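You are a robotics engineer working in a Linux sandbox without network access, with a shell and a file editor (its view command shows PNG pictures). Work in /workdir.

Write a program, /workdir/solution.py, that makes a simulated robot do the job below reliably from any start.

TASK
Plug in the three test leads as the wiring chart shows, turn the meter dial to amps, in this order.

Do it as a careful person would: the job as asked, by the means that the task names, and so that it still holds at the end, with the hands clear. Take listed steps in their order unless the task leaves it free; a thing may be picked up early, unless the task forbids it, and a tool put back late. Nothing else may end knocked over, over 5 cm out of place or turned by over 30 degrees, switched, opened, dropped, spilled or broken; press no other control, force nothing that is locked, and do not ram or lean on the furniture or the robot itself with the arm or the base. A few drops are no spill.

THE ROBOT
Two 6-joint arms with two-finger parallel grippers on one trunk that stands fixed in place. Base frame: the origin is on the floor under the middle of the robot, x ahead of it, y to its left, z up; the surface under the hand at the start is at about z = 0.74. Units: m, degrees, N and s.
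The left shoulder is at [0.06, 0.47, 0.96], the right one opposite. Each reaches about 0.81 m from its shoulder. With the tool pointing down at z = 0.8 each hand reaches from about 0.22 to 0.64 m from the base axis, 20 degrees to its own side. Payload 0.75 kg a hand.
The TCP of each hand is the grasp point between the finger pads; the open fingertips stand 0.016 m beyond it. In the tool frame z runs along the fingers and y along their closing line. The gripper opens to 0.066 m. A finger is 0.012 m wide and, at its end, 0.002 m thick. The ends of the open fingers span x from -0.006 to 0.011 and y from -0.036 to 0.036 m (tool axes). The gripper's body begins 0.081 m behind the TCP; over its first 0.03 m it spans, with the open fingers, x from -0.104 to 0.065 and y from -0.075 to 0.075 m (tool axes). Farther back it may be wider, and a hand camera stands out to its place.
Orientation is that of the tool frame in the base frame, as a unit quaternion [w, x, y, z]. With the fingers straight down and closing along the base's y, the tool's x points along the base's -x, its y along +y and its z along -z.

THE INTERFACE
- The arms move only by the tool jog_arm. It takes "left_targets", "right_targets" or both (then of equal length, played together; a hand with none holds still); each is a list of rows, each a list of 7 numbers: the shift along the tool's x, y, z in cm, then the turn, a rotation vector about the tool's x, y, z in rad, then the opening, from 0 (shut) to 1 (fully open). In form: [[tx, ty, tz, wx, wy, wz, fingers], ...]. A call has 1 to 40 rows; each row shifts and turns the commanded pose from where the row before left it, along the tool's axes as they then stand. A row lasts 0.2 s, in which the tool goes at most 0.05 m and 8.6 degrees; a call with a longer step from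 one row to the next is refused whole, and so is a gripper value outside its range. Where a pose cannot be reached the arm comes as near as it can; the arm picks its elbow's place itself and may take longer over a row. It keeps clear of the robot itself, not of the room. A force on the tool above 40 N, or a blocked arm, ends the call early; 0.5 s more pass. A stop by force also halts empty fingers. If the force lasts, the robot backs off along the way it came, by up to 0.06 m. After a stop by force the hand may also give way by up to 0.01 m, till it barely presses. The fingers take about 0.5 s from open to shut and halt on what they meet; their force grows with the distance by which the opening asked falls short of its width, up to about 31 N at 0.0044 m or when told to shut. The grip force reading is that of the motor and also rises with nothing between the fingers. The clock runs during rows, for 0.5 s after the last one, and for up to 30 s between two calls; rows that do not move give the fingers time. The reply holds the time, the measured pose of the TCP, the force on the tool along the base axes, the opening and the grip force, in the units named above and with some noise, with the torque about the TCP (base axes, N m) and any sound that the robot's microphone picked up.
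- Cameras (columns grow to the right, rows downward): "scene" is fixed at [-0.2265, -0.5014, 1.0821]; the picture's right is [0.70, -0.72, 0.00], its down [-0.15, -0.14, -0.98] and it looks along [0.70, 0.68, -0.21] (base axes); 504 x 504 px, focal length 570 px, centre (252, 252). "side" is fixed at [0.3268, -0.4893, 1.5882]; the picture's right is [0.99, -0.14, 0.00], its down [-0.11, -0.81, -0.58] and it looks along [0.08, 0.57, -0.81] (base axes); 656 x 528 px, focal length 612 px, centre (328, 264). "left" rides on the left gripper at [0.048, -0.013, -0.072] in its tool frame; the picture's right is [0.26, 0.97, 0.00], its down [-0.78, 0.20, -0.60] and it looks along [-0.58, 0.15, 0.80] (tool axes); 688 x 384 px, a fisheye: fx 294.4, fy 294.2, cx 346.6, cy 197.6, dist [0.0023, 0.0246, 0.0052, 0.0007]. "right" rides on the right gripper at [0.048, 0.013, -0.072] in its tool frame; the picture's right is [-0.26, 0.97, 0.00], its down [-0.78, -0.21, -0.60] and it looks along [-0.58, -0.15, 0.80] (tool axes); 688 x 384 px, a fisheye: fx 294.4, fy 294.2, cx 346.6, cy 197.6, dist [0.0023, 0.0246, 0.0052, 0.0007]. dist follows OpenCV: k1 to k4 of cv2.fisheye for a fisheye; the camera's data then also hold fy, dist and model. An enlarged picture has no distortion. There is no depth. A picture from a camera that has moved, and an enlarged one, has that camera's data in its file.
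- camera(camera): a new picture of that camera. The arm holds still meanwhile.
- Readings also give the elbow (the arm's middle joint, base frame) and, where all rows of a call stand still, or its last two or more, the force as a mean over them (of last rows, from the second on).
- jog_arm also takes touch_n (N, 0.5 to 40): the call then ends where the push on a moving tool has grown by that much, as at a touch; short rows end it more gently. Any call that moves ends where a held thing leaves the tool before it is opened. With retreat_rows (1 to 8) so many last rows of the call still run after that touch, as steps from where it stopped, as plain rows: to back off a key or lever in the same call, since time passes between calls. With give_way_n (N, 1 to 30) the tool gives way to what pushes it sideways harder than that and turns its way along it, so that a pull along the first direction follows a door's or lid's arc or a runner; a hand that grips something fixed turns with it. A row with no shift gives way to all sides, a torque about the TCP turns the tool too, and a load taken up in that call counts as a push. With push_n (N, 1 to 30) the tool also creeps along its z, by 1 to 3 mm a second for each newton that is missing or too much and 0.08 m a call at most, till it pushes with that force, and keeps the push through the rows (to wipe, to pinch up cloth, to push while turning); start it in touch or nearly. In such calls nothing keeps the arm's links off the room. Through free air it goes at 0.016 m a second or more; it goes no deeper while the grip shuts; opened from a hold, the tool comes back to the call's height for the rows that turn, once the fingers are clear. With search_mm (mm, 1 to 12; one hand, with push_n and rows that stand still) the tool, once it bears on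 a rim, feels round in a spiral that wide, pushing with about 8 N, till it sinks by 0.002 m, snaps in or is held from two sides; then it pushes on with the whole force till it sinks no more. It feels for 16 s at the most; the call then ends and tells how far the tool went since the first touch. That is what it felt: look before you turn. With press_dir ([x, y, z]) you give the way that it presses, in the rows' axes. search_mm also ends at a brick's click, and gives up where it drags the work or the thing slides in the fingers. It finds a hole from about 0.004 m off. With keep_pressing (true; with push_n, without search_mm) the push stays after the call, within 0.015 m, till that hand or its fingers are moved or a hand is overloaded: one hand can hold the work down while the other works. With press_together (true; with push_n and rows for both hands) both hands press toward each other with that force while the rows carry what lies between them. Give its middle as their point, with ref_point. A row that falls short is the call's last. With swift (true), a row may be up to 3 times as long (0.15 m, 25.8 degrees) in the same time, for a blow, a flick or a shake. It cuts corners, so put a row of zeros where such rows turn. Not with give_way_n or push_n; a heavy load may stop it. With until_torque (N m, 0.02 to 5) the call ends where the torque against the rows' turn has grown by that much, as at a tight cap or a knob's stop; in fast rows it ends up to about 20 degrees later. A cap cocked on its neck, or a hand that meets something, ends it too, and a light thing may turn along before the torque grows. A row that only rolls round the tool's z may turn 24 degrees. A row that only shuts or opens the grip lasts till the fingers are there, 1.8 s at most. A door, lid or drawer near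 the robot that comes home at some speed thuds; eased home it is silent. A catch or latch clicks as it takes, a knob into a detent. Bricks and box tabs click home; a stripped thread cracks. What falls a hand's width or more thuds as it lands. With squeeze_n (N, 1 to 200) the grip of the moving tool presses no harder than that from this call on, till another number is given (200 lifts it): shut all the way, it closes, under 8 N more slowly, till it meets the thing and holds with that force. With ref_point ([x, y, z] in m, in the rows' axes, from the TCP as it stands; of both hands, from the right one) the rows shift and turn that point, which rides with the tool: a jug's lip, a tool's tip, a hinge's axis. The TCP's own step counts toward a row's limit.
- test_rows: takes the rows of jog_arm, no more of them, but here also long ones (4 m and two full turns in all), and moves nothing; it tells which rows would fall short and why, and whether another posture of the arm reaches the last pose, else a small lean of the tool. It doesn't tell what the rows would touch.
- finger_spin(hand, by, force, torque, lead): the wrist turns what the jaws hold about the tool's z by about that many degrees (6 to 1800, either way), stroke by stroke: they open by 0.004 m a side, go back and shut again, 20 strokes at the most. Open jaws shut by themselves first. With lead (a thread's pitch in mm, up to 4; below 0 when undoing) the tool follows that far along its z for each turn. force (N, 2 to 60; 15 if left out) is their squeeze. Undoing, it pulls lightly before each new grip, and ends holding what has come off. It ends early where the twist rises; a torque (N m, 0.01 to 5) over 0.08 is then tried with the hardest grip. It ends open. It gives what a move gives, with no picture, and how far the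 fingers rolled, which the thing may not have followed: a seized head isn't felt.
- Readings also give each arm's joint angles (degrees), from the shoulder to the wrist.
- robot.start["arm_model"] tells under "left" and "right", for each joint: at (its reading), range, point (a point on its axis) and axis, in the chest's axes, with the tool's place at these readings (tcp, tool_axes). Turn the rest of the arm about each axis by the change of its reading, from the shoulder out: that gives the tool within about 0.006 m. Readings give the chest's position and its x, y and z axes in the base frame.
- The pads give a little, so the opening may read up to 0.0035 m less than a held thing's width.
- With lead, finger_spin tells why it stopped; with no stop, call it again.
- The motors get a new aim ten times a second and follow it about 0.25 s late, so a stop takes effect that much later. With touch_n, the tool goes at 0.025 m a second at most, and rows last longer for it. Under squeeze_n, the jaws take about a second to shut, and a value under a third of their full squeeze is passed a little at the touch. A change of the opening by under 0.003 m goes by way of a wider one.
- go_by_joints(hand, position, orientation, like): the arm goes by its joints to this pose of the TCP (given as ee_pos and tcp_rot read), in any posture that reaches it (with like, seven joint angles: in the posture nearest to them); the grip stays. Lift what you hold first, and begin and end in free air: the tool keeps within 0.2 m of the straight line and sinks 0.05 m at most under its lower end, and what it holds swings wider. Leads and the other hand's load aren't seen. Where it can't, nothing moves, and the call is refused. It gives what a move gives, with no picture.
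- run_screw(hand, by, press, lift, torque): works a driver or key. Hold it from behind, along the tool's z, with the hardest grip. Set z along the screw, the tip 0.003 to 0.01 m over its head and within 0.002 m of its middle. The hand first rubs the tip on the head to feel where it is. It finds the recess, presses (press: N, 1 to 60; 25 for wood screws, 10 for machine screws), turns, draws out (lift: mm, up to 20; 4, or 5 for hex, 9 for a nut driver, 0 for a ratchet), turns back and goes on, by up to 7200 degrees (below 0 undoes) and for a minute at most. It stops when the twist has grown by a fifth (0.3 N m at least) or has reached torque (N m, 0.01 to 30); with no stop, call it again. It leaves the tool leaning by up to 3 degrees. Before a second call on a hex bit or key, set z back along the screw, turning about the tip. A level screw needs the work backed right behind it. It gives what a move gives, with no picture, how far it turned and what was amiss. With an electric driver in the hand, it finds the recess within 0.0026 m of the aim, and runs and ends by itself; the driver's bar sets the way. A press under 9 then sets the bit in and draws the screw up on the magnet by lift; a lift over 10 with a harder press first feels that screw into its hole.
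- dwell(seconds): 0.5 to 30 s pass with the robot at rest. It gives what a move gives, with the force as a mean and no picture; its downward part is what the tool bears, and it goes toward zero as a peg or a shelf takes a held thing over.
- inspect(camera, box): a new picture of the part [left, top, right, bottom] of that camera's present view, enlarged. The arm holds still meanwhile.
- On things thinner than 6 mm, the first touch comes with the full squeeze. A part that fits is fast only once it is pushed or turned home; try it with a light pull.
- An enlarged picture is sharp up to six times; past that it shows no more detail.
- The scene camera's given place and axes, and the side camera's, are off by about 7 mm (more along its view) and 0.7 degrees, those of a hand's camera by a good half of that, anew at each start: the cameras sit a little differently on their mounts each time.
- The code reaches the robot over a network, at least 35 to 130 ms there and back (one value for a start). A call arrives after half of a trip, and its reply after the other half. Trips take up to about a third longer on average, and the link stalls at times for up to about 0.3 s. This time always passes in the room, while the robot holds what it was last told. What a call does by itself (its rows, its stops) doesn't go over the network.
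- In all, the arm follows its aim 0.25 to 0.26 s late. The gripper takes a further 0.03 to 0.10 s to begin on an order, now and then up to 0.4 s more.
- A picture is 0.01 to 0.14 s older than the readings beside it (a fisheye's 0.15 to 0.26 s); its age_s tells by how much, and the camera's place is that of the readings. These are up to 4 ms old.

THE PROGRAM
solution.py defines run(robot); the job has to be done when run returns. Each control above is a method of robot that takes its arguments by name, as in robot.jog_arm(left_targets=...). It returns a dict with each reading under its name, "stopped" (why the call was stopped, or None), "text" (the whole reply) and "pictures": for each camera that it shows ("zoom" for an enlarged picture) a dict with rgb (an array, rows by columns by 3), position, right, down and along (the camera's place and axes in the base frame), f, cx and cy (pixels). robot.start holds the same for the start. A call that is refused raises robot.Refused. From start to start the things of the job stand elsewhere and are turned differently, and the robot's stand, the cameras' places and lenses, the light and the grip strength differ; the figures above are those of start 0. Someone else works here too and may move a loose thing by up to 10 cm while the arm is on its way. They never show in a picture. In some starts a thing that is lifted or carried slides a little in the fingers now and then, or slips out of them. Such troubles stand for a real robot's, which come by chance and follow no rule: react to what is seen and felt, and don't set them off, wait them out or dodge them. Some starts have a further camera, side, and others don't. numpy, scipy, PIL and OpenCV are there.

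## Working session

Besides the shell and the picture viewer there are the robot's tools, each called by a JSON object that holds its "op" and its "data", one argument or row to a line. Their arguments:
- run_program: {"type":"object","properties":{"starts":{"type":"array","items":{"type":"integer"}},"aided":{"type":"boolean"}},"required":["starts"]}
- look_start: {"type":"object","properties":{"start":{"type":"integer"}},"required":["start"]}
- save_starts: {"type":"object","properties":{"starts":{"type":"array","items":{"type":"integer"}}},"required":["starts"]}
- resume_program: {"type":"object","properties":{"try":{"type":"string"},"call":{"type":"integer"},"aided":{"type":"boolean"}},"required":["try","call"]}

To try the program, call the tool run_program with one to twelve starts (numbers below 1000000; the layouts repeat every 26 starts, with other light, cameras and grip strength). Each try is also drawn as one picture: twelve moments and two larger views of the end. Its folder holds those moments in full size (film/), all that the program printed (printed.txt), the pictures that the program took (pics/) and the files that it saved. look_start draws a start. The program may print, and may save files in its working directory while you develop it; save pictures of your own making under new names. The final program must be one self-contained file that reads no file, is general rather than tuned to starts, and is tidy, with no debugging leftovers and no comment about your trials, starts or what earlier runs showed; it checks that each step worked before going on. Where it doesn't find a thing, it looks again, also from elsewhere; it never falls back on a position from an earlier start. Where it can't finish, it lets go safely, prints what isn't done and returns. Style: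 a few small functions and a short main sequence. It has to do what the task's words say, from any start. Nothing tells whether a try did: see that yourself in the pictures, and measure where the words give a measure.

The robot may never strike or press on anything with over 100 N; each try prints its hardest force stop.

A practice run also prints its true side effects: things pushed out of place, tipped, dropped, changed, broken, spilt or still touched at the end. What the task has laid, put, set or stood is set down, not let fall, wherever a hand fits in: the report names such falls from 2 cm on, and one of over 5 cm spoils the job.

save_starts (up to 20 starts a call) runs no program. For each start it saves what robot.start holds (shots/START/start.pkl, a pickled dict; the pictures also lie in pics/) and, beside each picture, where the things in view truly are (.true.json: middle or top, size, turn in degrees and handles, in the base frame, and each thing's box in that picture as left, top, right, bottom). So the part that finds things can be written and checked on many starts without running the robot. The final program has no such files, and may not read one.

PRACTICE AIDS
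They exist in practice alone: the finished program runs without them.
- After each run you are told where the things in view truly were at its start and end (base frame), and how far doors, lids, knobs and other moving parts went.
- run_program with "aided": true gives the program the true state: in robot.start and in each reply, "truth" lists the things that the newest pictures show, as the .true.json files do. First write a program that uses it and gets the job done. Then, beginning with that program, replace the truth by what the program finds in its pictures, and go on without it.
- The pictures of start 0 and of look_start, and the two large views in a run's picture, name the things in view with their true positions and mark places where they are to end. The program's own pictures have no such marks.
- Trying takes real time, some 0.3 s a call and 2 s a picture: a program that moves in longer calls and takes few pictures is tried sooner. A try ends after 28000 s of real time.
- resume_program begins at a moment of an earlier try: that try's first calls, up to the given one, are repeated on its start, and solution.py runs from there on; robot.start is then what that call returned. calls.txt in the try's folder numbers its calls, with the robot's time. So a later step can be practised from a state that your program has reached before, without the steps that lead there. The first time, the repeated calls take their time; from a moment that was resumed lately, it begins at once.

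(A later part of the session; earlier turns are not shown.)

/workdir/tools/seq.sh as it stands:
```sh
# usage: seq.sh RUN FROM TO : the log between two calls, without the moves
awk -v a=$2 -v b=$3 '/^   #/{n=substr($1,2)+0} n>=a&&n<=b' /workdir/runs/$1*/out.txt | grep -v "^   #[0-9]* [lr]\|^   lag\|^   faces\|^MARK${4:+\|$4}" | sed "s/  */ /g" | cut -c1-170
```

View /workdir/v/o.png

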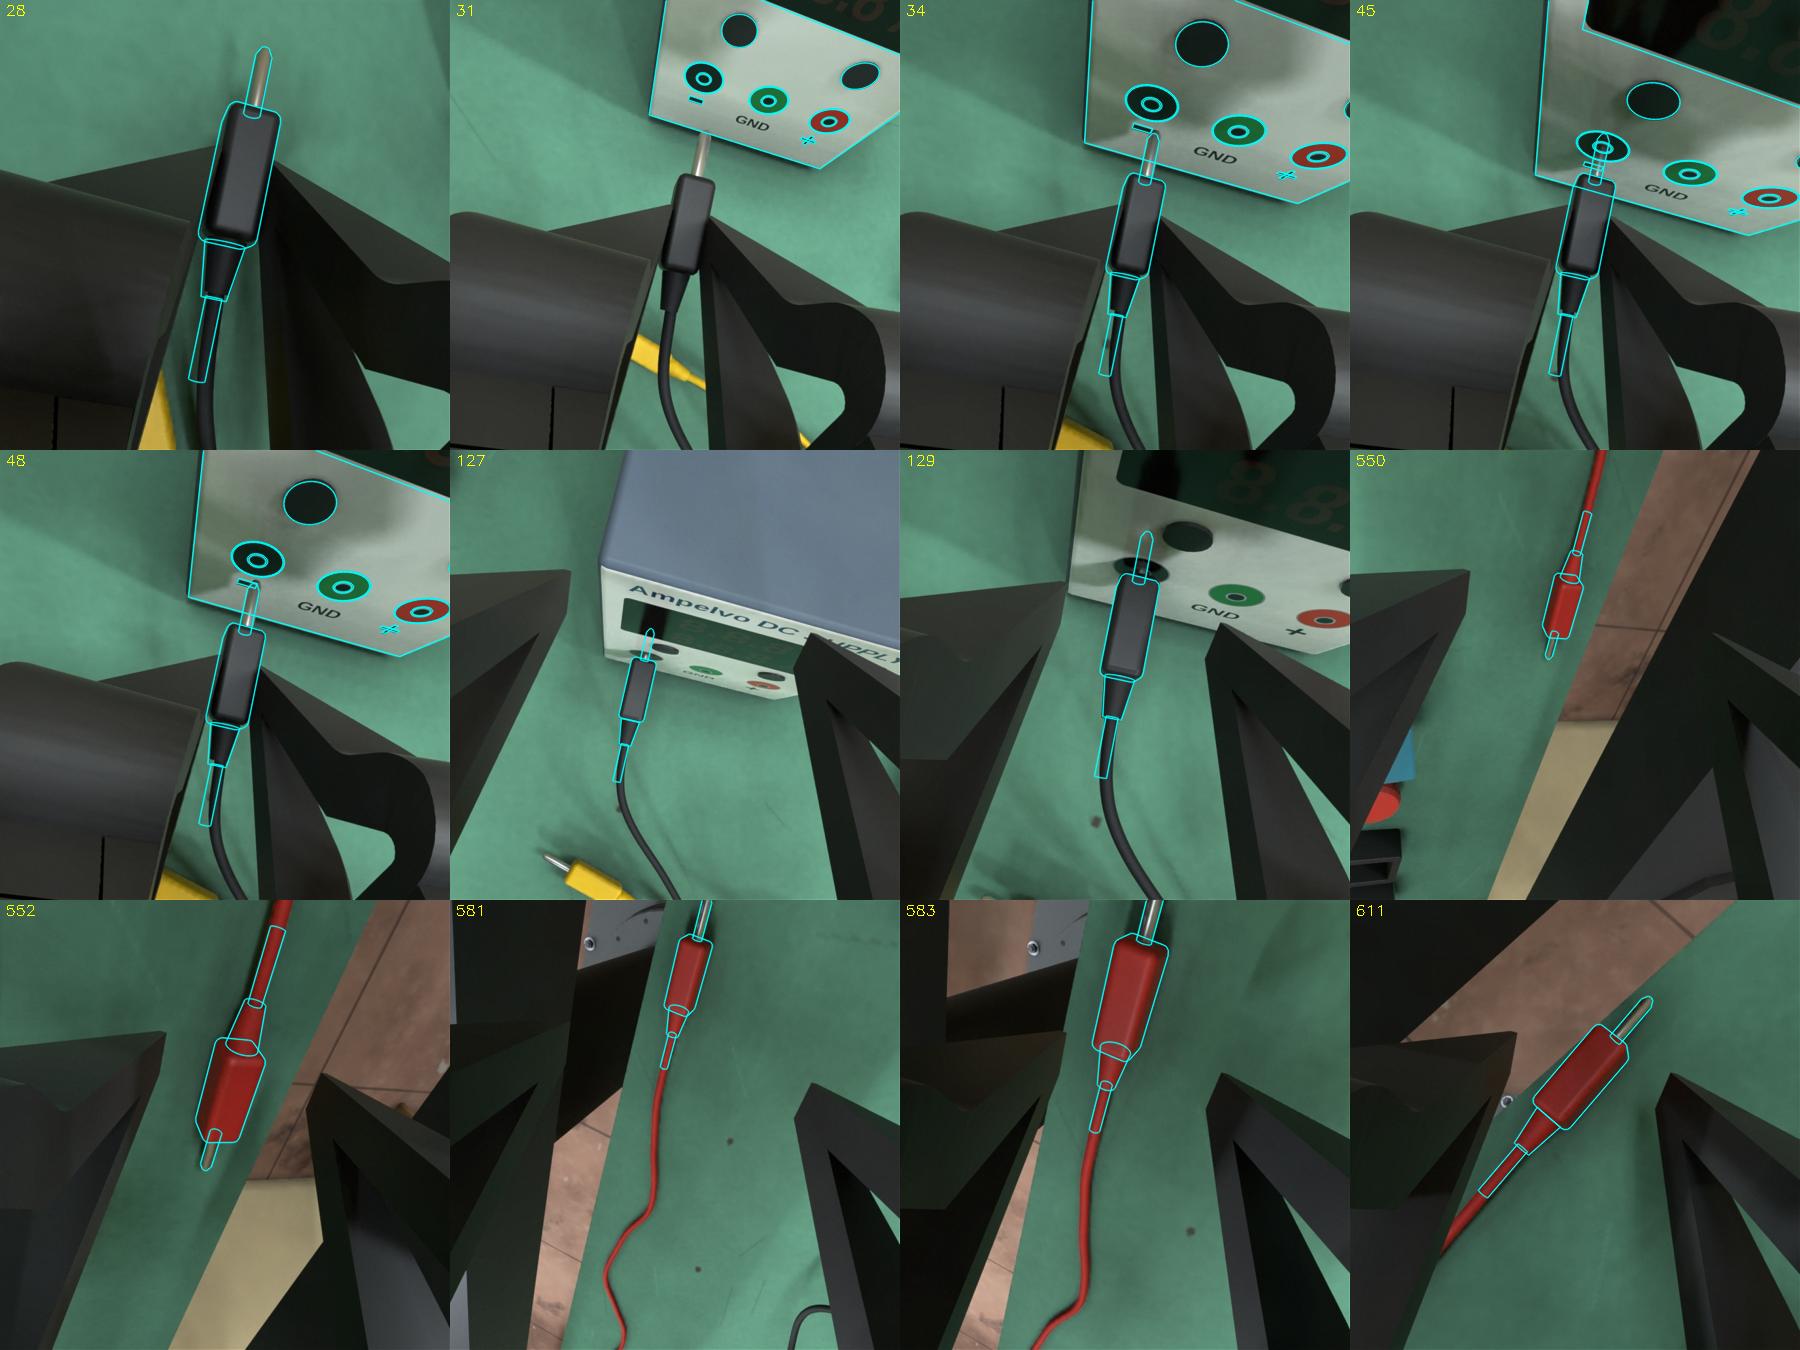

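```bash
cd /workdir && grep -B3 "^LOOK" runs/038_start103/out.txt | grep "pic\|LOOK" | tr -d '\n' | sed 's/   #/\n/g' | sed "s/{.*}//; s/[',]//g; s/picLOOK//" | awk '$1>200 && $1<480' | cut -c1-150 | awk 'NR<22 || NR%4==0'; sh tools/seq.sh 038_start102 118 142 | cut -c1-150;  grep -o "#[0-9]* pic" runs/038_start106/out.txt | tr -d '#pic\n' | tail -c 220
```

```text
215  left [339.3 102. ]  [red 0.22 (452 243 742|76) yellow 0.26 (327 124 753|51)]
257  right [ 370. -190.]  [red 0.27 (318 -255 745|-105)]
259  right [370. -60.]  [red 0.26 (324 -265 747|-104)]
261  right [ 370. -320.]  [red 0.26 (451 242 742|73)]
266  left [370. 190.]  [red 0.25 (450 241 744|74)]
268  left [370. 320.]  [yellow -0.05 (356 -178 733|-93)]
273  right [ 490. -350.]  [red 0.29 (450 242 742|74)]
280  left [490. 230.]  [red 0.28 (449 240 745|74)]
282  left [490. 370.]  [red 0.25 (451 239 743|74)]
285  right [ 270. -200.]  [red 0.25 (318 -261 740|-105) yellow -0.06 (349 -180 741|-94)]
287  right [ 270. -350.]  [red 0.26 (327 -258 744|-105)]
289  right [270. -50.]  [red 0.23 (324 -269 746|-104)]
292  left [270.  90.]  [red 0.10 (455 242 736|73) yellow -0.05 (360 -189 743|-91)]
294  left [270. 230.]  [red 0.23 (454 239 740|74)]
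296  left [270. 370.]  [red 0.22 (457 238 739|74)]
299  right [ 360.3 -189.4]  [red 0.27 (320 -255 748|-104)]
301  right [ 370. -190.]  [red 0.27 (320 -255 749|-104)]
303  right [370. -60.]  [red 0.26 (324 -265 747|-104)]
305  right [ 370. -320.]  [red 0.26 (448 235 734|74)]
310  left [370. 190.]  [red 0.25 (450 241 743|73)]
312  left [370. 320.]  []
326  left [490. 370.]  [red 0.26 (450 240 743|74)]
345  right [ 609.7 -258.2]  []
353  right [ 370. -320.]  [red 0.26 (450 242 742|73)]
365  right [ 490. -350.]  []
377  right [ 270. -200.]  [red 0.25 (319 -261 741|-105) yellow -0.05 (349 -180 742|-94)]
386  left [270. 230.]  [red 0.22 (454 239 740|74)]
395  right [370. -60.]  [red 0.26 (324 -265 747|-104)]
409  right [ 490. -350.]  []
421  right [ 270. -200.]  [red 0.26 (319 -259 743|-105) yellow -0.07 (349 -178 745|-93)]
452  right [ 389.3 -199.5]  [red 0.28 (330 -262 745|-118) yellow 0.24 (393 -206 745|-77)]
 step [-1.1 -0.7 0.6] [ 0 -2 0] s [-2 1 -1] F [ 6 -6 -13]
 step [-0. -0.2 -0.3] [ 0 -2 0] s [-1 1 0] F [ 5 -6 -14]
 step [ 0.6 0. -0.8] [ 0 -2 0] s [1 1 0] F [ 5 -7 -14]
 step [ 1.3 0.7 -1.5] [ 0 -2 0] s [3 0 2] F [ 5 1 -3]
 step [ 1.8 0.8 -1.4] [ 0 -2 0] s [ 5 -1 3] F [ 6 -6 -9]
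 push 3 [ 2.3 0.6 -1.6] [ 0 -2 0] s [6 2 3] F [5 2 0]
 push 5 [ 4.6 0.4 -1.5] [-1 -2 0] s [9 3 5] F [ 7 -3 -5]
 push 7 [ 6.9 0.4 -1.4] [-1 -2 0] s [13 4 6] F [7 5 2]
 push 9 [ 8.8 0.3 -1.5] [-1 -2 0] s [18 5 8] F [11 4 1]
 push 11 [ 9.7 -0.1 -1.1] [0 0 0] s [23 7 10] F [13 6 3]
 push 13 [10.4 -0.5 -1.1] [-1 0 0] s [27 8 11] F [15 0 -5]
EVENT #129 ['heard: snap']
 push 15 [15.9 -0.8 -0.7] [0 3 0] s [26 11 12] F [13 7 2]
RESULT ('jig', '+') True
 #135 pic
mount right 0.51 [-2.6 1.1 6.9]
LOOK right [ 506.6 -235.2] {'meter': '(601 -124 776|-78)'} ['yellow 0.24 (524 -215 751|-55)']
PICK yellow (524 -215 751|-55) right for ('meter', 'COM') [40. 0. 12.]
 #137 pic
mount right 0.55 [-4.2 1.5 7.4]
sight yellow 0.77 (526 -217 747|-55) [ 3.1 1.3 -3.4] [0.1 0.1 0.6]
 #139 pic
sight yellow 0.8 (527 -215 746|-54) [-1.2 1.9 -1.5] [0.1 0. 0.1]
tilt [ 1.7 -0.7 0. ]
EVENT #141 stopped in row 1 (right hand): the force on the tool passed its limit at 40 N (the readings are from after the stop); the commanded pose is
TROUBLE #141 the right arm stopped early
170 174 177 194 196 198 200 224 226 228 241 244 247 265 267 269 281 284 287 305 307 309 320 323 326 343 345 348 350 365 367 374 376 379 386 388 391 398 400 403 410 412 415 422 424 427 434 436 439 446 448 451 458 460 463 
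```

```bash
cd /workdir && ls && wc -l src/* && cat src/p5_job.py
```

```text
dev
pics
runs
shots
solution.py
src
src_028
src_031
src_036
src_038
start0
tools
v
   46 src/dbg.py
   73 src/p1_geom.py
  187 src/p2_arm.py
  218 src/p3_vision.py
  152 src/p4_bench.py
  531 src/p5_job.py
   29 src/x1.py
   13 src/x2.py
   70 src/x3.py
   25 src/x4.py
 1344 total
# ---------------------------------------------------------------- looking and getting about

WIDE, CLOSE = [186, 0, 506, 320], [216, 50, 476, 310]
FINGERTIPS = shift(2.5, 0, 16)
INSIDE = 7  # a pin that is deeper than this has found the hole
FLAT = (20, 20, 20, 0.5, 0.5, 20)
LIKELY = {"black": 0.53, "yellow": 0.57, "red": 0.62}


class Hand(Arm):
    """An arm with its camera, at work on the bench."""

    def __init__(self, robot, side, bench):
        super().__init__(robot, side)
        self.bench, self.other = bench, None
        self.rest_pose = shift(260, -400 * self.sign, 1050) @ turn(y=180)
        self.mount, self.mount_score = None, 0.42
        self.load = None  # the plug in the fingers, as it lay, and the tool's pose as it was taken

    def see(self, box):
        view = View(self.robot.inspect(camera=self.side, box=box)["pictures"]["zoom"])
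        if self.mount is None:
            self.mount = inv(self.forward(self.joints, as_read=True)) @ view.pose
        if self.mount_score < 0.7 and self.width > 40:
            self.find_mount(view)
        view.pose = self.pose @ self.mount
        note(pose=view.pose, tool=self.pose)  #D
        return view

    def find_mount(self, view):
        """Work out where the camera truly sits, from where it sees the fingertips."""
        look = fingertips(self.width)
        guesses = [self.pose @ FINGERTIPS @ shift(-0.55 * z, 0, z) for z in range(-12, 13, 4)]
        score, tips = view.align(look, view.search(look, guesses, 14, 0.8)[0], (0.8, 0.3), (20, 20, 20, 0.05, 0.05, 0.5))
        say("mount", self.side, round(score, 2), place(inv(self.pose @ FINGERTIPS) @ tips))  #D
        if score > self.mount_score:
            self.mount, self.mount_score = FINGERTIPS @ inv(tips) @ view.pose, score

    def travel(self, goal, *onward):
        """Go to the goal, high enough to clear what stands on the way, with the other arm out of it."""
        if goal is not self.rest_pose:
            self.other.park()
        for height in max(self.pose[2, 3], goal[2, 3]) + np.arange(0, 200, 30):
            stops = [raised(self.pose, height), raised(goal, height)]
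            if height > 990 or all(self.bench.clearance(self.forward(joints)) > 25 for joints in self.line(*stops)):
                break
        self.move(*[stop for stop, end in zip(stops, (self.pose, goal)) if distance(stop, end) > 1], goal, *onward)

    def park(self):
        if distance(self.pose, self.rest_pose) > 30:
            self.travel(self.rest_pose)

    def look_at(self, point, slant=0):
        """Look down at a point of the bench, and note the devices and the loose plugs that show."""
        self.forget_tilt()
        self.opening = FULL_OPENING
        target = shift(*point[:2], TABLE + 20) @ turn(z=0.7 * heading(point[:2] - self.shoulder[:2]))
        poses = [target @ turn(y=195 - tilt) @ shift(78, 20 * self.sign, -230)
                 for tilt in sorted(range(0, 66, 5), key=lambda tilt: abs(tilt - slant))]
        self.travel(max(poses, key=lambda pose: min(0, self.slack(pose), pose[0, 3] - 190)))
        view = self.see(WIDE)
        faces = sorted(((*find_face(view, device), device) for device in FACES), key=lambda found: -found[0])
        say("   faces", [(d, round(sc, 2)) for sc, _, d in faces])  #D
        faces = {device: pose for score, pose, device in faces if score > (0.4 if device in self.bench.unseen else 0.5)}
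        self.bench.unseen -= set(faces)
        self.bench.filled -= {(device, name) for device, name in self.bench.filled
                              if device in faces and hole_shows(view, faces[device], device, name)}
        fix = next((self.level(upright(device, pose), UP) for device, pose in faces.items()), np.eye(4))
        view.pose, self.bench.view = fix @ view.pose, view
        self.bench.faces.update({device: standing(device, fix @ pose) for device, pose in faces.items()})
        seated = [self.bench.socket(*socket) @ shift(-15) for socket in self.bench.filled]
        plugs = [plug for plug in find_plugs(view) if all(view.apart(plug.pose, pose) > 15 for pose in seated)]
        self.bench.plugs = plugs + [old for old in self.bench.plugs if not any(
            new.colour == old.colour and distance(new.pose, old.pose) < 60 for new in plugs)]
        self.forget_tilt()
        say("LOOK", self.side, point[:2], {d: brief(self.bench.faces[d]) for d in faces}, [f"{p.colour} {p.score:.2f} {brief(p.pose)}" for p in plugs])  #D
        return plugs


def upright(device, face):
    return face[:3, 1 if device == "supply" else 2]


def standing(device, face):
    """The nearest pose in which the device stands flat on the table."""
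    pose = shift(*place(face)[:2], TABLE) @ turn(z=heading(face[:, 0]))
    return pose @ (turn(x=90) if device == "supply" else shift(z=-BODIES[device][0][2]))


def find_face(view, device):
    if device == "supply":
        guesses = [shift(*view.ground(TABLE + 70)) @ turn(z=yaw) @ turn(x=90) @ shift(0, -70, depth)
                   for yaw in range(-150, -29, 15) for depth in range(-160, 161, 40)]
    else:
        guesses = [shift(*view.ground(TABLE - BODIES[device][0][2])) @ turn(z=yaw) for yaw in range(-160, -19, 5)]
    return view.align(FACES[device], view.search(FACES[device], guesses, 180, 3)[0], (3, 1.5, 0.8), (20, 20, 20, 10, 10, 10))


def hole_shows(view, face, device, name):
    x, y = SOCKETS[device][name]
    look = FACES[device]._replace(window=(x - 6, x + 6, y - 6, y + 6))
    say("   hole", device, name, view.align(look, face, [0.5], (1, 1, 0.1, 0.1, 0.1, 0.1))[0])  #D
    return view.align(look, face, [0.5], (1, 1, 0.1, 0.1, 0.1, 0.1))[0] > 0.55


def find_plugs(view):
    table = shift(*view.ground(TABLE + 6))
    reach, yaws = 0.7 * distance(view.pose, table), np.array([turn(z=yaw) for yaw in range(0, 360, 12)])
    fits, plugs = [], []
    for colour, look in PLUGS.items():
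        guesses = view.search(look, table @ yaws, reach, 2, count=5)
        guesses += [view.search(look, spot @ yaws, 10, 2)[0] for spot in view.spots(colour, table, reach)]
        fits += [(*view.align(look, guess @ turn(z=flip), (1.5, 0.8), FLAT), colour)
                 for guess in guesses if view.colour(guess) == colour for flip in (0, 180)]
    for score, pose, colour in sorted(fits, key=lambda fit: -fit[0]):
        if score > LIKELY[colour] - 0.08 and all(view.apart(pose, plug.pose) > 9 for plug in plugs):
            plugs.append(Plug(score - LIKELY[colour], colour, pose))
    return plugs


def nearest(hands, point):
    return min(hands, key=lambda hand: norm(hand.shoulder[:2] - point[:2]))


def find_devices(hands, bench):
    """Look for each unseen device where it last stood, and then along the back of the bench."""
    for device, face in list(bench.faces.items()):
        if device in bench.unseen:
            nearest(hands, place(face)).look_at(place(face), 25)
    for slant, x, y in grid((25, 40), (540, 620, 460), (190, 20, -170, -300, -60, 320)):
        if not bench.unseen:
            return
        nearest(hands, (x, y)).look_at(np.array([x, y]), int(slant))
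    raise Trouble("a device wasn't found")


def find_plug(hands, bench, colour, side):
    """Look for a lead's loose plug where one was seen, then on this side of the bench (1 is left), then all over."""
    places = np.vstack([grid([370], (190, 60, 320, -60, -190, -320)), grid([490, 270], (200, 350, 50, -90, -230, -370))])
    for slant, needed in ((10, 0), (0, -0.04), (35, -0.08)):
        hints = [place(plug.pose) for plug in bench.plugs if plug.colour == colour and plug.score > needed - 0.04]
        for point in [*sorted(hints, key=lambda at: -side * at[1]), *places * (1, side)]:
            plugs = nearest(hands, point).look_at(point, slant)
            found = [plug for plug in plugs if plug.colour == colour and plug.score > needed]
            if found:
                return max(found, key=lambda plug: side * plug.pose[1, 3])
    raise Trouble(f"no loose {colour} plug was found")


# ---------------------------------------------------------------- handling plugs


def sight_plug(hand, colour, guess, reach, pitches):
    """Find a lying plug from close by; its lead may have rolled it onto an edge, or may hold its tail up."""
    view, look, cells = hand.see(CLOSE), PLUGS[colour], (1.2, 0.6, 0.3)
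    guesses = [shift(*place(guess)) @ turn(z=heading(guess[:, 0]) + yaw) for yaw in range(-20, 21, 10)]
    score, plain = view.align(look, view.search(look, guesses, reach, 1.2)[0], cells, FLAT)
    fits = [(score, plain), view.align(look, plain @ turn(x=45), cells, FLAT)]
    for pitch in pitches:
        score, pose = view.align(look, plain @ turn(y=pitch), cells, (20, 20, 20, 0.5, 15, 20))
        if 12 < pitch_of(pose) < 50 and distance(pose, plain) < 12:
            fits.append((score - 0.04, pose @ turn(y=-6)))  # Such a fit overrates the pitch.
    score, pose = best_fit(fits)
    say("sight", colour, round(score, 2), brief(pose), place(inv(guess) @ pose), rotation_vector(inv(guess) @ pose))  #D
    if pitch_of(pose) > 5: say("PITCH", round(pitch_of(pose)), [round(float(f[0]), 2) for f in fits])  #D
    note(plug=pose, colour=colour)  #D
    if score < LIKELY[colour] - 0.2 or view.colour(pose) != colour:
        raise Trouble(f"the {colour} plug isn't where it was seen")
    return unrolled(pose)


def straddle(hand, plug, hold, pitches=()):
    """Set the fingertips down on either side of a lying plug; returns its pitch."""
    def tool(pose):
        if hand.slack(pose @ grasp(*hold)) < -8:
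            raise Trouble(f"the {plug.colour} plug can't be reached as it lies")
        return pose @ grasp(*hold, pitch_of(pose))

    hand.bench.tried[hand.side, tuple(hold)] += 1
    hand.bench.fumbles += 1
    for x, y in grid((330, 400), (0, -150 * hand.sign)):
        if hand.mount_score < 0.57:  # The fingertips show best against the bare mat.
            hand.look_at(np.array([x, y]))
    hand.opening = 56
    height = next((h for h in range(100, 160, 15) if hand.bench.clearance(above(tool(plug.pose), h)) > 20), 160)
    hand.travel(above(tool(plug.pose), height))
    first, start = sight_plug(hand, plug.colour, plug.pose, 30, pitches), place(hand.pose)
    hand.opening = 36
    hand.move(above(tool(first), height - 15), above(tool(first), 30))
    pose = sight_plug(hand, plug.colour, first, 14, pitches)
    if pitch_of(pose) > 5:
        hand.move(above(tool(pose), 28))
        pose = sight_plug(hand, plug.colour, pose, 14, pitches)
    else:
        way = place(hand.pose) - start
        pose[:3, 3] = place(hand.level(place(first) - place(pose) + way, way) @ pose)
    say("tilt", rotation_vector(hand.tilt))  #D
    hand.opening = 22 + 0.35 * abs(hold.yaw - squared(hold))
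    hand.move(above(tool(pose), 14), step=10)
    touch_down(hand, tool(pose))
    hand.load = plug._replace(pose=pose), hand.pose
    return pitch_of(pose)


def lift(hand, plug):
    hand.grip(0)
    hand.move(above(hand.pose, 18), step=10)
    say("width", hand.width)  #D
    check_grip(hand)
    hand.bench.fumbles = 0
    hand.bench.plugs = [other for other in hand.bench.plugs if other.colour != plug.colour or distance(other.pose, plug.pose) > 40]


def pick_up(hand, plug, hold):
    """Take a lying plug deep between the fingers; returns its pose in the tool's frame."""
    pitch = straddle(hand, plug, hold, (20, 40))
    hand.grip(15 + 0.15 * abs(hold.yaw))  # The fingers slip off whatever lies beside the plug, and can then reach the table.
    touch_down(hand, hand.pose)
    lean = heading([-hand.pose[2, 2], hand.pose[2, 0]]) + pitch
    lift(hand, plug)
    held = sight_held(hand, plug.colour, inv(grasp(lean, pitch=pitch)) @ shift(z=1.6 - abs(hold.side) / 12))
    hand.move(above(hand.pose, 70))
    hand.forget_tilt()
    return held


def shift_plug(hand, plug, hold, tool):
    """Take a plug by its top, above any lead that lies beside it, and lay it down with the tool at this pose."""
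    straddle(hand, plug, hold)
    hand.move(shift(z=3.5) @ hand.pose)
    lift(hand, plug)
    hand.forget_tilt()
    lay_down(hand, tool)


def advance(hand, held, frame, step, free):
    """Step a held frame along this frame's x axis until it meets something; up to `free` that is unlikely."""
    axis, drag = frame[:3, 0], 9
    depth = depth_in(hand, held, frame)
    for _ in range(12):
        hand.nudge(held, frame @ shift(depth + step), axis)
        trace("step", hand, held, frame)  #D
        before, depth = depth, depth_in(hand, held, frame)
        if -hand.force @ axis > drag + 6 or hand.strain(held) @ axis > (3.5 if depth > free else 6):
            return
        drag = np.clip(-hand.force @ axis, 3, drag)
        if before + 0.7 * step < depth < free:
            hand.tare()


def touch_down(hand, tool):
    """Lower the hand to this pose, and on until it bears lightly on what is under it."""
    frame = shift(*place(tool @ FINGERTIPS)) @ turn(y=90)
    tips = inv(tool) @ frame
    advance(hand, tips, frame, 3.8, -5)
    hand.press(tips, hand.pose @ tips, 2)
    trace("down", hand, tips, frame)  #D


def sight_held(hand, colour, held):
    """The pose of the plug in the fingers: its pitch from the whole of it, its place from its front against the mat."""
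    def front(guess):
        view.palette, look = hues, PLUGS[colour]._replace(window=(8, 36, -10, 10))
        score, pose = view.align(look, view.search(look, [guess], 9, 0.3)[0], (0.3, 0.15), (10, 10, 0.01, 0.01, 0.01, 0.3))
        return pose if score > 0.25 else guess

    view = hand.see(CLOSE)
    rough = front(hand.pose @ held)
    view.palette, whole = tones, PLUGS[colour]._replace(window=(-30, 36, -10, 10))
    fits = [view.align(whole, rough @ turn(y=pitch), (0.6, 0.3, 0.15), (10, 10, 10, 0.01, 15, 1)) for pitch in (-10, 0, 15)]
    pitch = discounted(rotation_vector(inv(rough) @ best_fit(fits)[1])[1], 3)
    pose = front(rough @ PIN_TIP @ turn(y=pitch) @ inv(PIN_TIP))
    say("in hand", place(inv(hand.pose @ held) @ rough), "pitch", round(pitch, 1), "tip", place(inv(rough @ PIN_TIP) @ best_fit(fits)[1] @ PIN_TIP))  #D
    note(plug=pose, colour=colour)  #D
    return inv(hand.pose) @ pose


def check_grip(hand):
    if not 9 < hand.width < 13.5:
        raise Trouble("the plug isn't in the fingers")


def lay_down(hand, tool):
    plug, taken = hand.load
    hand.travel(above(tool, 55), above(tool, 24))
    touch_down(hand, tool)
    hand.relax()
    hand.grip(24)
    hand.load = None
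    hand.bench.plugs.append(plug._replace(pose=tool @ inv(taken) @ plug.pose))
    hand.move(above(hand.pose, 90))


def sight_socket(hand, socket, bearing, reach):
    """Find the socket from close by, level the hand by its device, and return the frame of its mouth."""
    device, bench = socket[0], hand.bench
    view, look, face = hand.see(WIDE), FACES[device]._replace(window=SOCKET_ROWS[device]), bench.faces[device]
    row = shift(y=SOCKETS[device][socket[1]][1])
    guesses = [face @ row @ shift(z=z) @ turn(z=yaw) @ inv(row) for yaw, z in grid((-6, 0, 6), range(-18, 19, 6))
               if max(abs(yaw), abs(z)) < reach / 2]
    score, face = view.align(look, view.search(look, guesses, reach, 1.2)[0], (1.2, 0.6, 0.3))
    if score < 0.35: say("LOW socket", score)  #D
    if score < 0.35:
        raise Trouble(f"the {device} isn't where it was seen")
    note(face=face, socket=socket)  #D
    old = bench.socket(*socket, bearing)  #D
    bench.faces[device] = hand.level(upright(device, face), UP) @ face
    say("socket", round(score, 2), "moved", place(inv(old) @ bench.socket(*socket, bearing)), "tilt", rotation_vector(hand.tilt))  #D
    return bench.socket(*socket, bearing)


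def depth_in(hand, pin, mouth):
    return place(inv(mouth) @ hand.pose @ pin)[0]


def push_home(hand, pin, mouth):
    """Push harder and harder until the pin snaps home, wiggling it where it sticks; give up if it stands on the face."""
    start = inv(mouth) @ hand.pose @ pin
    attitude, depth, force = start, start[0, 3], 1
    wiggles = itertools.cycle(np.roll(CIRCLE[::9], 1, axis=1))
    for needed in [-PIN_LENGTH] * 5 + [2] * 5 + [INSIDE] * 6:
        before, depth = depth, depth_in(hand, pin, mouth)
        if hand.snapped or force > 22 or not needed < depth < PIN_LENGTH + 10:
            break
        if force > 11 and depth < before + 1:
            attitude = turn(*next(wiggles) * np.interp(depth, (INSIDE, 12), (5, 2.5)))
        elif force < 12 and depth > INSIDE:
            attitude = np.eye(4)
        force = force + 2 if depth > INSIDE else min(force + 2, 12)
        hand.press(pin, mouth @ tilted(shift(depth, *start[1:3, 3]), attitude[:3, :3]), force)
        trace(f"push {force}", hand, pin, mouth)  #D
    hand.press(pin, hand.pose @ pin, 7 if hand.snapped else 4)


def as_felt(hand, pin, mouth):
    """A picture leaves open how far off the pin's tip is; the depth at which it met the face tells."""
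    eye, tip = (place(inv(mouth) @ hand.pose @ frame) for frame in (hand.mount, pin))
    say("touch", tip, "on face", tip + (eye - tip) * tip[0] / (tip[0] - eye[0]))  #D
    note(pin=pin)  #D
    return shift(*(place(pin) - place(hand.mount)) * np.interp(tip[0], (-4, 2, 3.5), (-4, 2, 0)) / (eye[0] - tip[0])) @ pin


def feed(hand, pin, socket, bearing):
    """Set the pin into the socket and push it home; if it lands on the face, lift it and aim a little differently."""
    for aim in ((0, 0.3), (0, 0.8), (0, -1.2), (0.8, 2), (-1, 0), (1, -2)):
        mouth = hand.bench.socket(*socket, bearing) @ shift(0, *aim)
        hand.move(mouth @ shift(-20) @ inv(pin), mouth @ shift(-11) @ inv(pin), step=10)
        hand.nudge(pin, mouth @ shift(-7), mouth[:3, 0])
        hand.tare()
        check_grip(hand)
        mouth = sight_socket(hand, socket, bearing, 8)
        note(pin=pin)  #D
        advance(hand, pin, mouth @ shift(0, *aim), 2.5, -3.5)
        push_home(hand, pin, mouth)
        if hand.snapped or depth_in(hand, pin, mouth) > INSIDE:
            break
        pin = as_felt(hand, pin, sight_socket(hand, socket, bearing, 8))
    for _ in range(3):
        if not hand.snapped and depth_in(hand, pin, mouth) > INSIDE:
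            say("REGRIP")  #D
            hand.grip(15)  # It sticks askew; a new grip lets it line up with the hole.
            hand.grip(0)
            push_home(hand, pin, mouth)


def plug_in(hand, held, socket):
    bench = hand.bench
    mark(bench, hand, held=held, socket=socket)  #D
    bearing = bench.best_bearing(hand, socket, inv(held))[1]
    pin, mouth = held @ PIN_TIP, bench.socket(*socket, bearing)
    say("INSERT", socket, hand.side, "bearing", np.round(bench.best_bearing(hand, socket, inv(held))), hand.inverse(mouth @ inv(pin)).round())  #D
    hand.travel(shift(*mouth[:3, :3] @ (-30, 0, 25)) @ facing(mouth, pin), facing(mouth, pin))
    check_grip(hand)
    sight_socket(hand, socket, bearing, 40)
    hand.snapped = False
    with contextlib.suppress(Trouble):
        feed(hand, pin, socket, bearing)
    say("RESULT", socket, hand.snapped)  #D
    hand.relax()
    mouth = bench.socket(*socket, bearing)
    if hand.snapped or depth_in(hand, pin, mouth) > INSIDE:  # Pulling it out again would lift the device.
        hand.load = None
        hand.grip(19)
    if not hand.snapped:
        raise Trouble(f"the plug didn't go into {socket[0]} {socket[1]}")
    bench.filled.add(socket)
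    bench.tried.clear()
    hand.move(hand.pose @ shift(z=-30), shift(z=40) @ hand.pose @ shift(z=-70), step=12)
    hand.forget_tilt()


def connect(hands, bench, colour):
    """Plug in a loose end of a lead, or lay it where it can be taken; true once both ends are in."""
    sockets = [socket for socket in WIRING[colour] if socket not in bench.filled]
    if not sockets:
        return True
    anchor = next((bench.socket(*socket) for socket in WIRING[colour] if socket in bench.filled), None)
    plug = find_plug(hands, bench, colour, 1 if sockets[0] == WIRING[colour][0] else -1)
    socket = sockets[0 if plug.pose[1, 0] > 0 else -1]
    plan = bench.plan_plugging(hands, plug.pose, socket)
    if plan and bench.fumbles % 2 == 0:
        hand, hold = plan
        say("PICK", colour, brief(plug.pose), hand.side, "for", socket, np.array(hold))  #D
        plug_in(hand, pick_up(hand, plug, hold), socket)
    else:
        hand, _, spot = bench.plan_shifting(hands, plug.pose, socket, anchor)
        hand.look_at(place(spot))
        hand, hold, spot = bench.plan_shifting(hands, plug.pose, socket, anchor, bench.view)
        say("SHIFT", colour, brief(plug.pose), hand.side, "to", brief(spot), np.array(hold))  #D
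        shift_plug(hand, plug, hold, spot)
    return bench.filled >= set(WIRING[colour])


# ---------------------------------------------------------------- the dial


def sight_dial(hand, reach):
    """Find the meter from above; returns how far its dial stands turned from OFF."""
    view, look, face = hand.see(WIDE), FACES["meter"], hand.bench.faces["meter"]
    guesses = [face @ shift(z=z) @ turn(z=yaw) for yaw in range(-15, 16, 5) for z in (-12, 0, 12)]
    score, face = view.align(look, view.search(look, guesses, reach, 1.5)[0], (1.5, 0.8, 0.5))
    if score < 0.35:
        raise Trouble("the meter isn't where it was seen")
    guesses = [face @ DIAL_TOP @ turn(z=180 - angle) for angle in range(-6, 142, 3)]
    pointer = view.search(DIAL, guesses, 1.5, 0.5)[0]
    if view.align(DIAL, pointer, [0.5], (2, 2, 0.1, 0.1, 0.1, 2))[0] < 0.5:
        raise Trouble("the dial's pointer doesn't show")
    note(dial=pointer)  #D
    say("dial", round(score, 2), "moved", place(inv(hand.bench.faces["meter"]) @ face), rotation_vector(inv(hand.bench.faces["meter"]) @ face), "angle", round(-heading(-(inv(face) @ pointer)[:, 0])))  #D
    hand.bench.faces["meter"] = hand.level(upright("meter", face), UP) @ face
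    return -heading(-(inv(face) @ pointer)[:, 0])


def turn_dial(hands, bench):
    """Push the tail of the dial's bar round with shut fingers; true if the dial then points at amps.

    The hand leans in from the side without leads and doesn't roll, so that it can't wind one up.
    """
    hand = nearest(hands, place(bench.faces["meter"]))

    def finger(bearing, angle, radius, height):
        top = bench.faces["meter"] @ DIAL_TOP @ shift(*carry(turn(z=-angle), (radius, 7, height)))
        return top @ turn(z=bearing) @ turn(y=215) @ inv(FINGERTIPS)

    bearing = max(range(-20, 21, 5), key=lambda bearing: min(hand.slack(finger(bearing, AMPS, 14, -5)), 16) + bearing / 5)
    hand.opening = 0.5
    hand.travel(finger(bearing, 0, 55, 70))
    angle = sight_dial(hand, 60)
    for _ in range(2):
        if angle > AMPS - 2:
            break
        hand.move(finger(bearing, 0, 45, 45))
        angle = sight_dial(hand, 20)
        hand.move(finger(bearing, angle - 30, 16, 12), finger(bearing, angle - 30, 14, -2), step=10)
        say("at dial", bearing, place(inv(bench.faces["meter"] @ DIAL_TOP) @ hand.pose @ FINGERTIPS), hand.joints.round())  #D
        for turned in np.arange(AMPS + 11, angle - 30, -15)[::-1]:
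            hand.nudge(FINGERTIPS, finger(bearing, turned, 14, -5) @ FINGERTIPS, np.zeros(3))
            say("  turn", turned, place(turn(z=turned) @ inv(bench.faces["meter"] @ DIAL_TOP) @ hand.pose @ FINGERTIPS), hand.strain(FINGERTIPS), hand.force)  #D
        hand.move(finger(bearing, AMPS - 25, 15, 10), finger(bearing, 0, 20, 65), finger(bearing, 0, 55, 70), step=12)
        angle = sight_dial(hand, 40)
    hand.forget_tilt()
    return angle >= AMPS - 5


AMPS = 135
# The wiring chart: each lead's sockets, the left one first.
WIRING = {"black": (("supply", "-"), ("jig", "-")),
          "yellow": (("jig", "+"), ("meter", "COM")),
          "red": (("supply", "+"), ("meter", "A"))}


def let_go(hand):
    """After a mishap, lay a held plug back where it came from and lift the hand clear."""
    if distance(hand.pose, hand.rest_pose) < 30:
        return
    try:
        hand.relax()
        hand.forget_tilt()
        if not (hand.load and hand.width > 2):
            hand.load = None
            hand.grip(19)
        hand.move(hand.pose @ shift(z=-20), shift(z=30) @ hand.pose @ shift(z=-35), step=15)
        if hand.adrift:
            hand.rebase()
        if hand.load:
            lay_down(hand, hand.load[1])
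    finally:
        hand.load = None
        hand.grip(24)


def persist(step, hands, bench, *details):
    """Repeat a step until it says that it is done, looking anew after each mishap."""
    mishaps = (Trouble, hands[0].robot.Refused)
    for _ in range(9):
        try:
            find_devices(hands, bench)
            mark(bench, hands[0])  #D
            if step(hands, bench, *details):
                return True
        except mishaps as mishap:
            print(f"Trying again: {mishap}")
            say(f"TROUBLE #{SPY[0].n}", mishap)  #D
            bench.unseen = set(FACES)
            for hand in hands:
                with contextlib.suppress(*mishaps):
                    let_go(hand)
    return False


def wire_up(hands, bench):
    """Look at all devices anew, and plug in whichever lead isn't in its sockets."""
    bench.unseen = set(FACES)
    return all(persist(connect, hands, bench, colour) for colour in WIRING)


def run(robot):
    bench = Bench()
    hands = [Hand(robot, side, bench) for side in ("left", "right")]
    hands[0].other, hands[1].other = hands[::-1]
    restore(bench, hands)  #D
    wired = wire_up(hands, bench) and wire_up(hands, bench)  # The second round checks the first.
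    if wired and persist(turn_dial, hands, bench):
        print("All three leads are plugged in, and the dial points at amps.")
        say("ALL DONE")  #D
    else:
        empty = [" ".join(socket) for sockets in WIRING.values() for socket in sockets if socket not in bench.filled]
        print("Not done:", ", ".join([f"the plug for {socket}" for socket in empty] + ["the dial"]))
    for hand in hands:
        with contextlib.suppress(Trouble, robot.Refused):
            hand.park()
```

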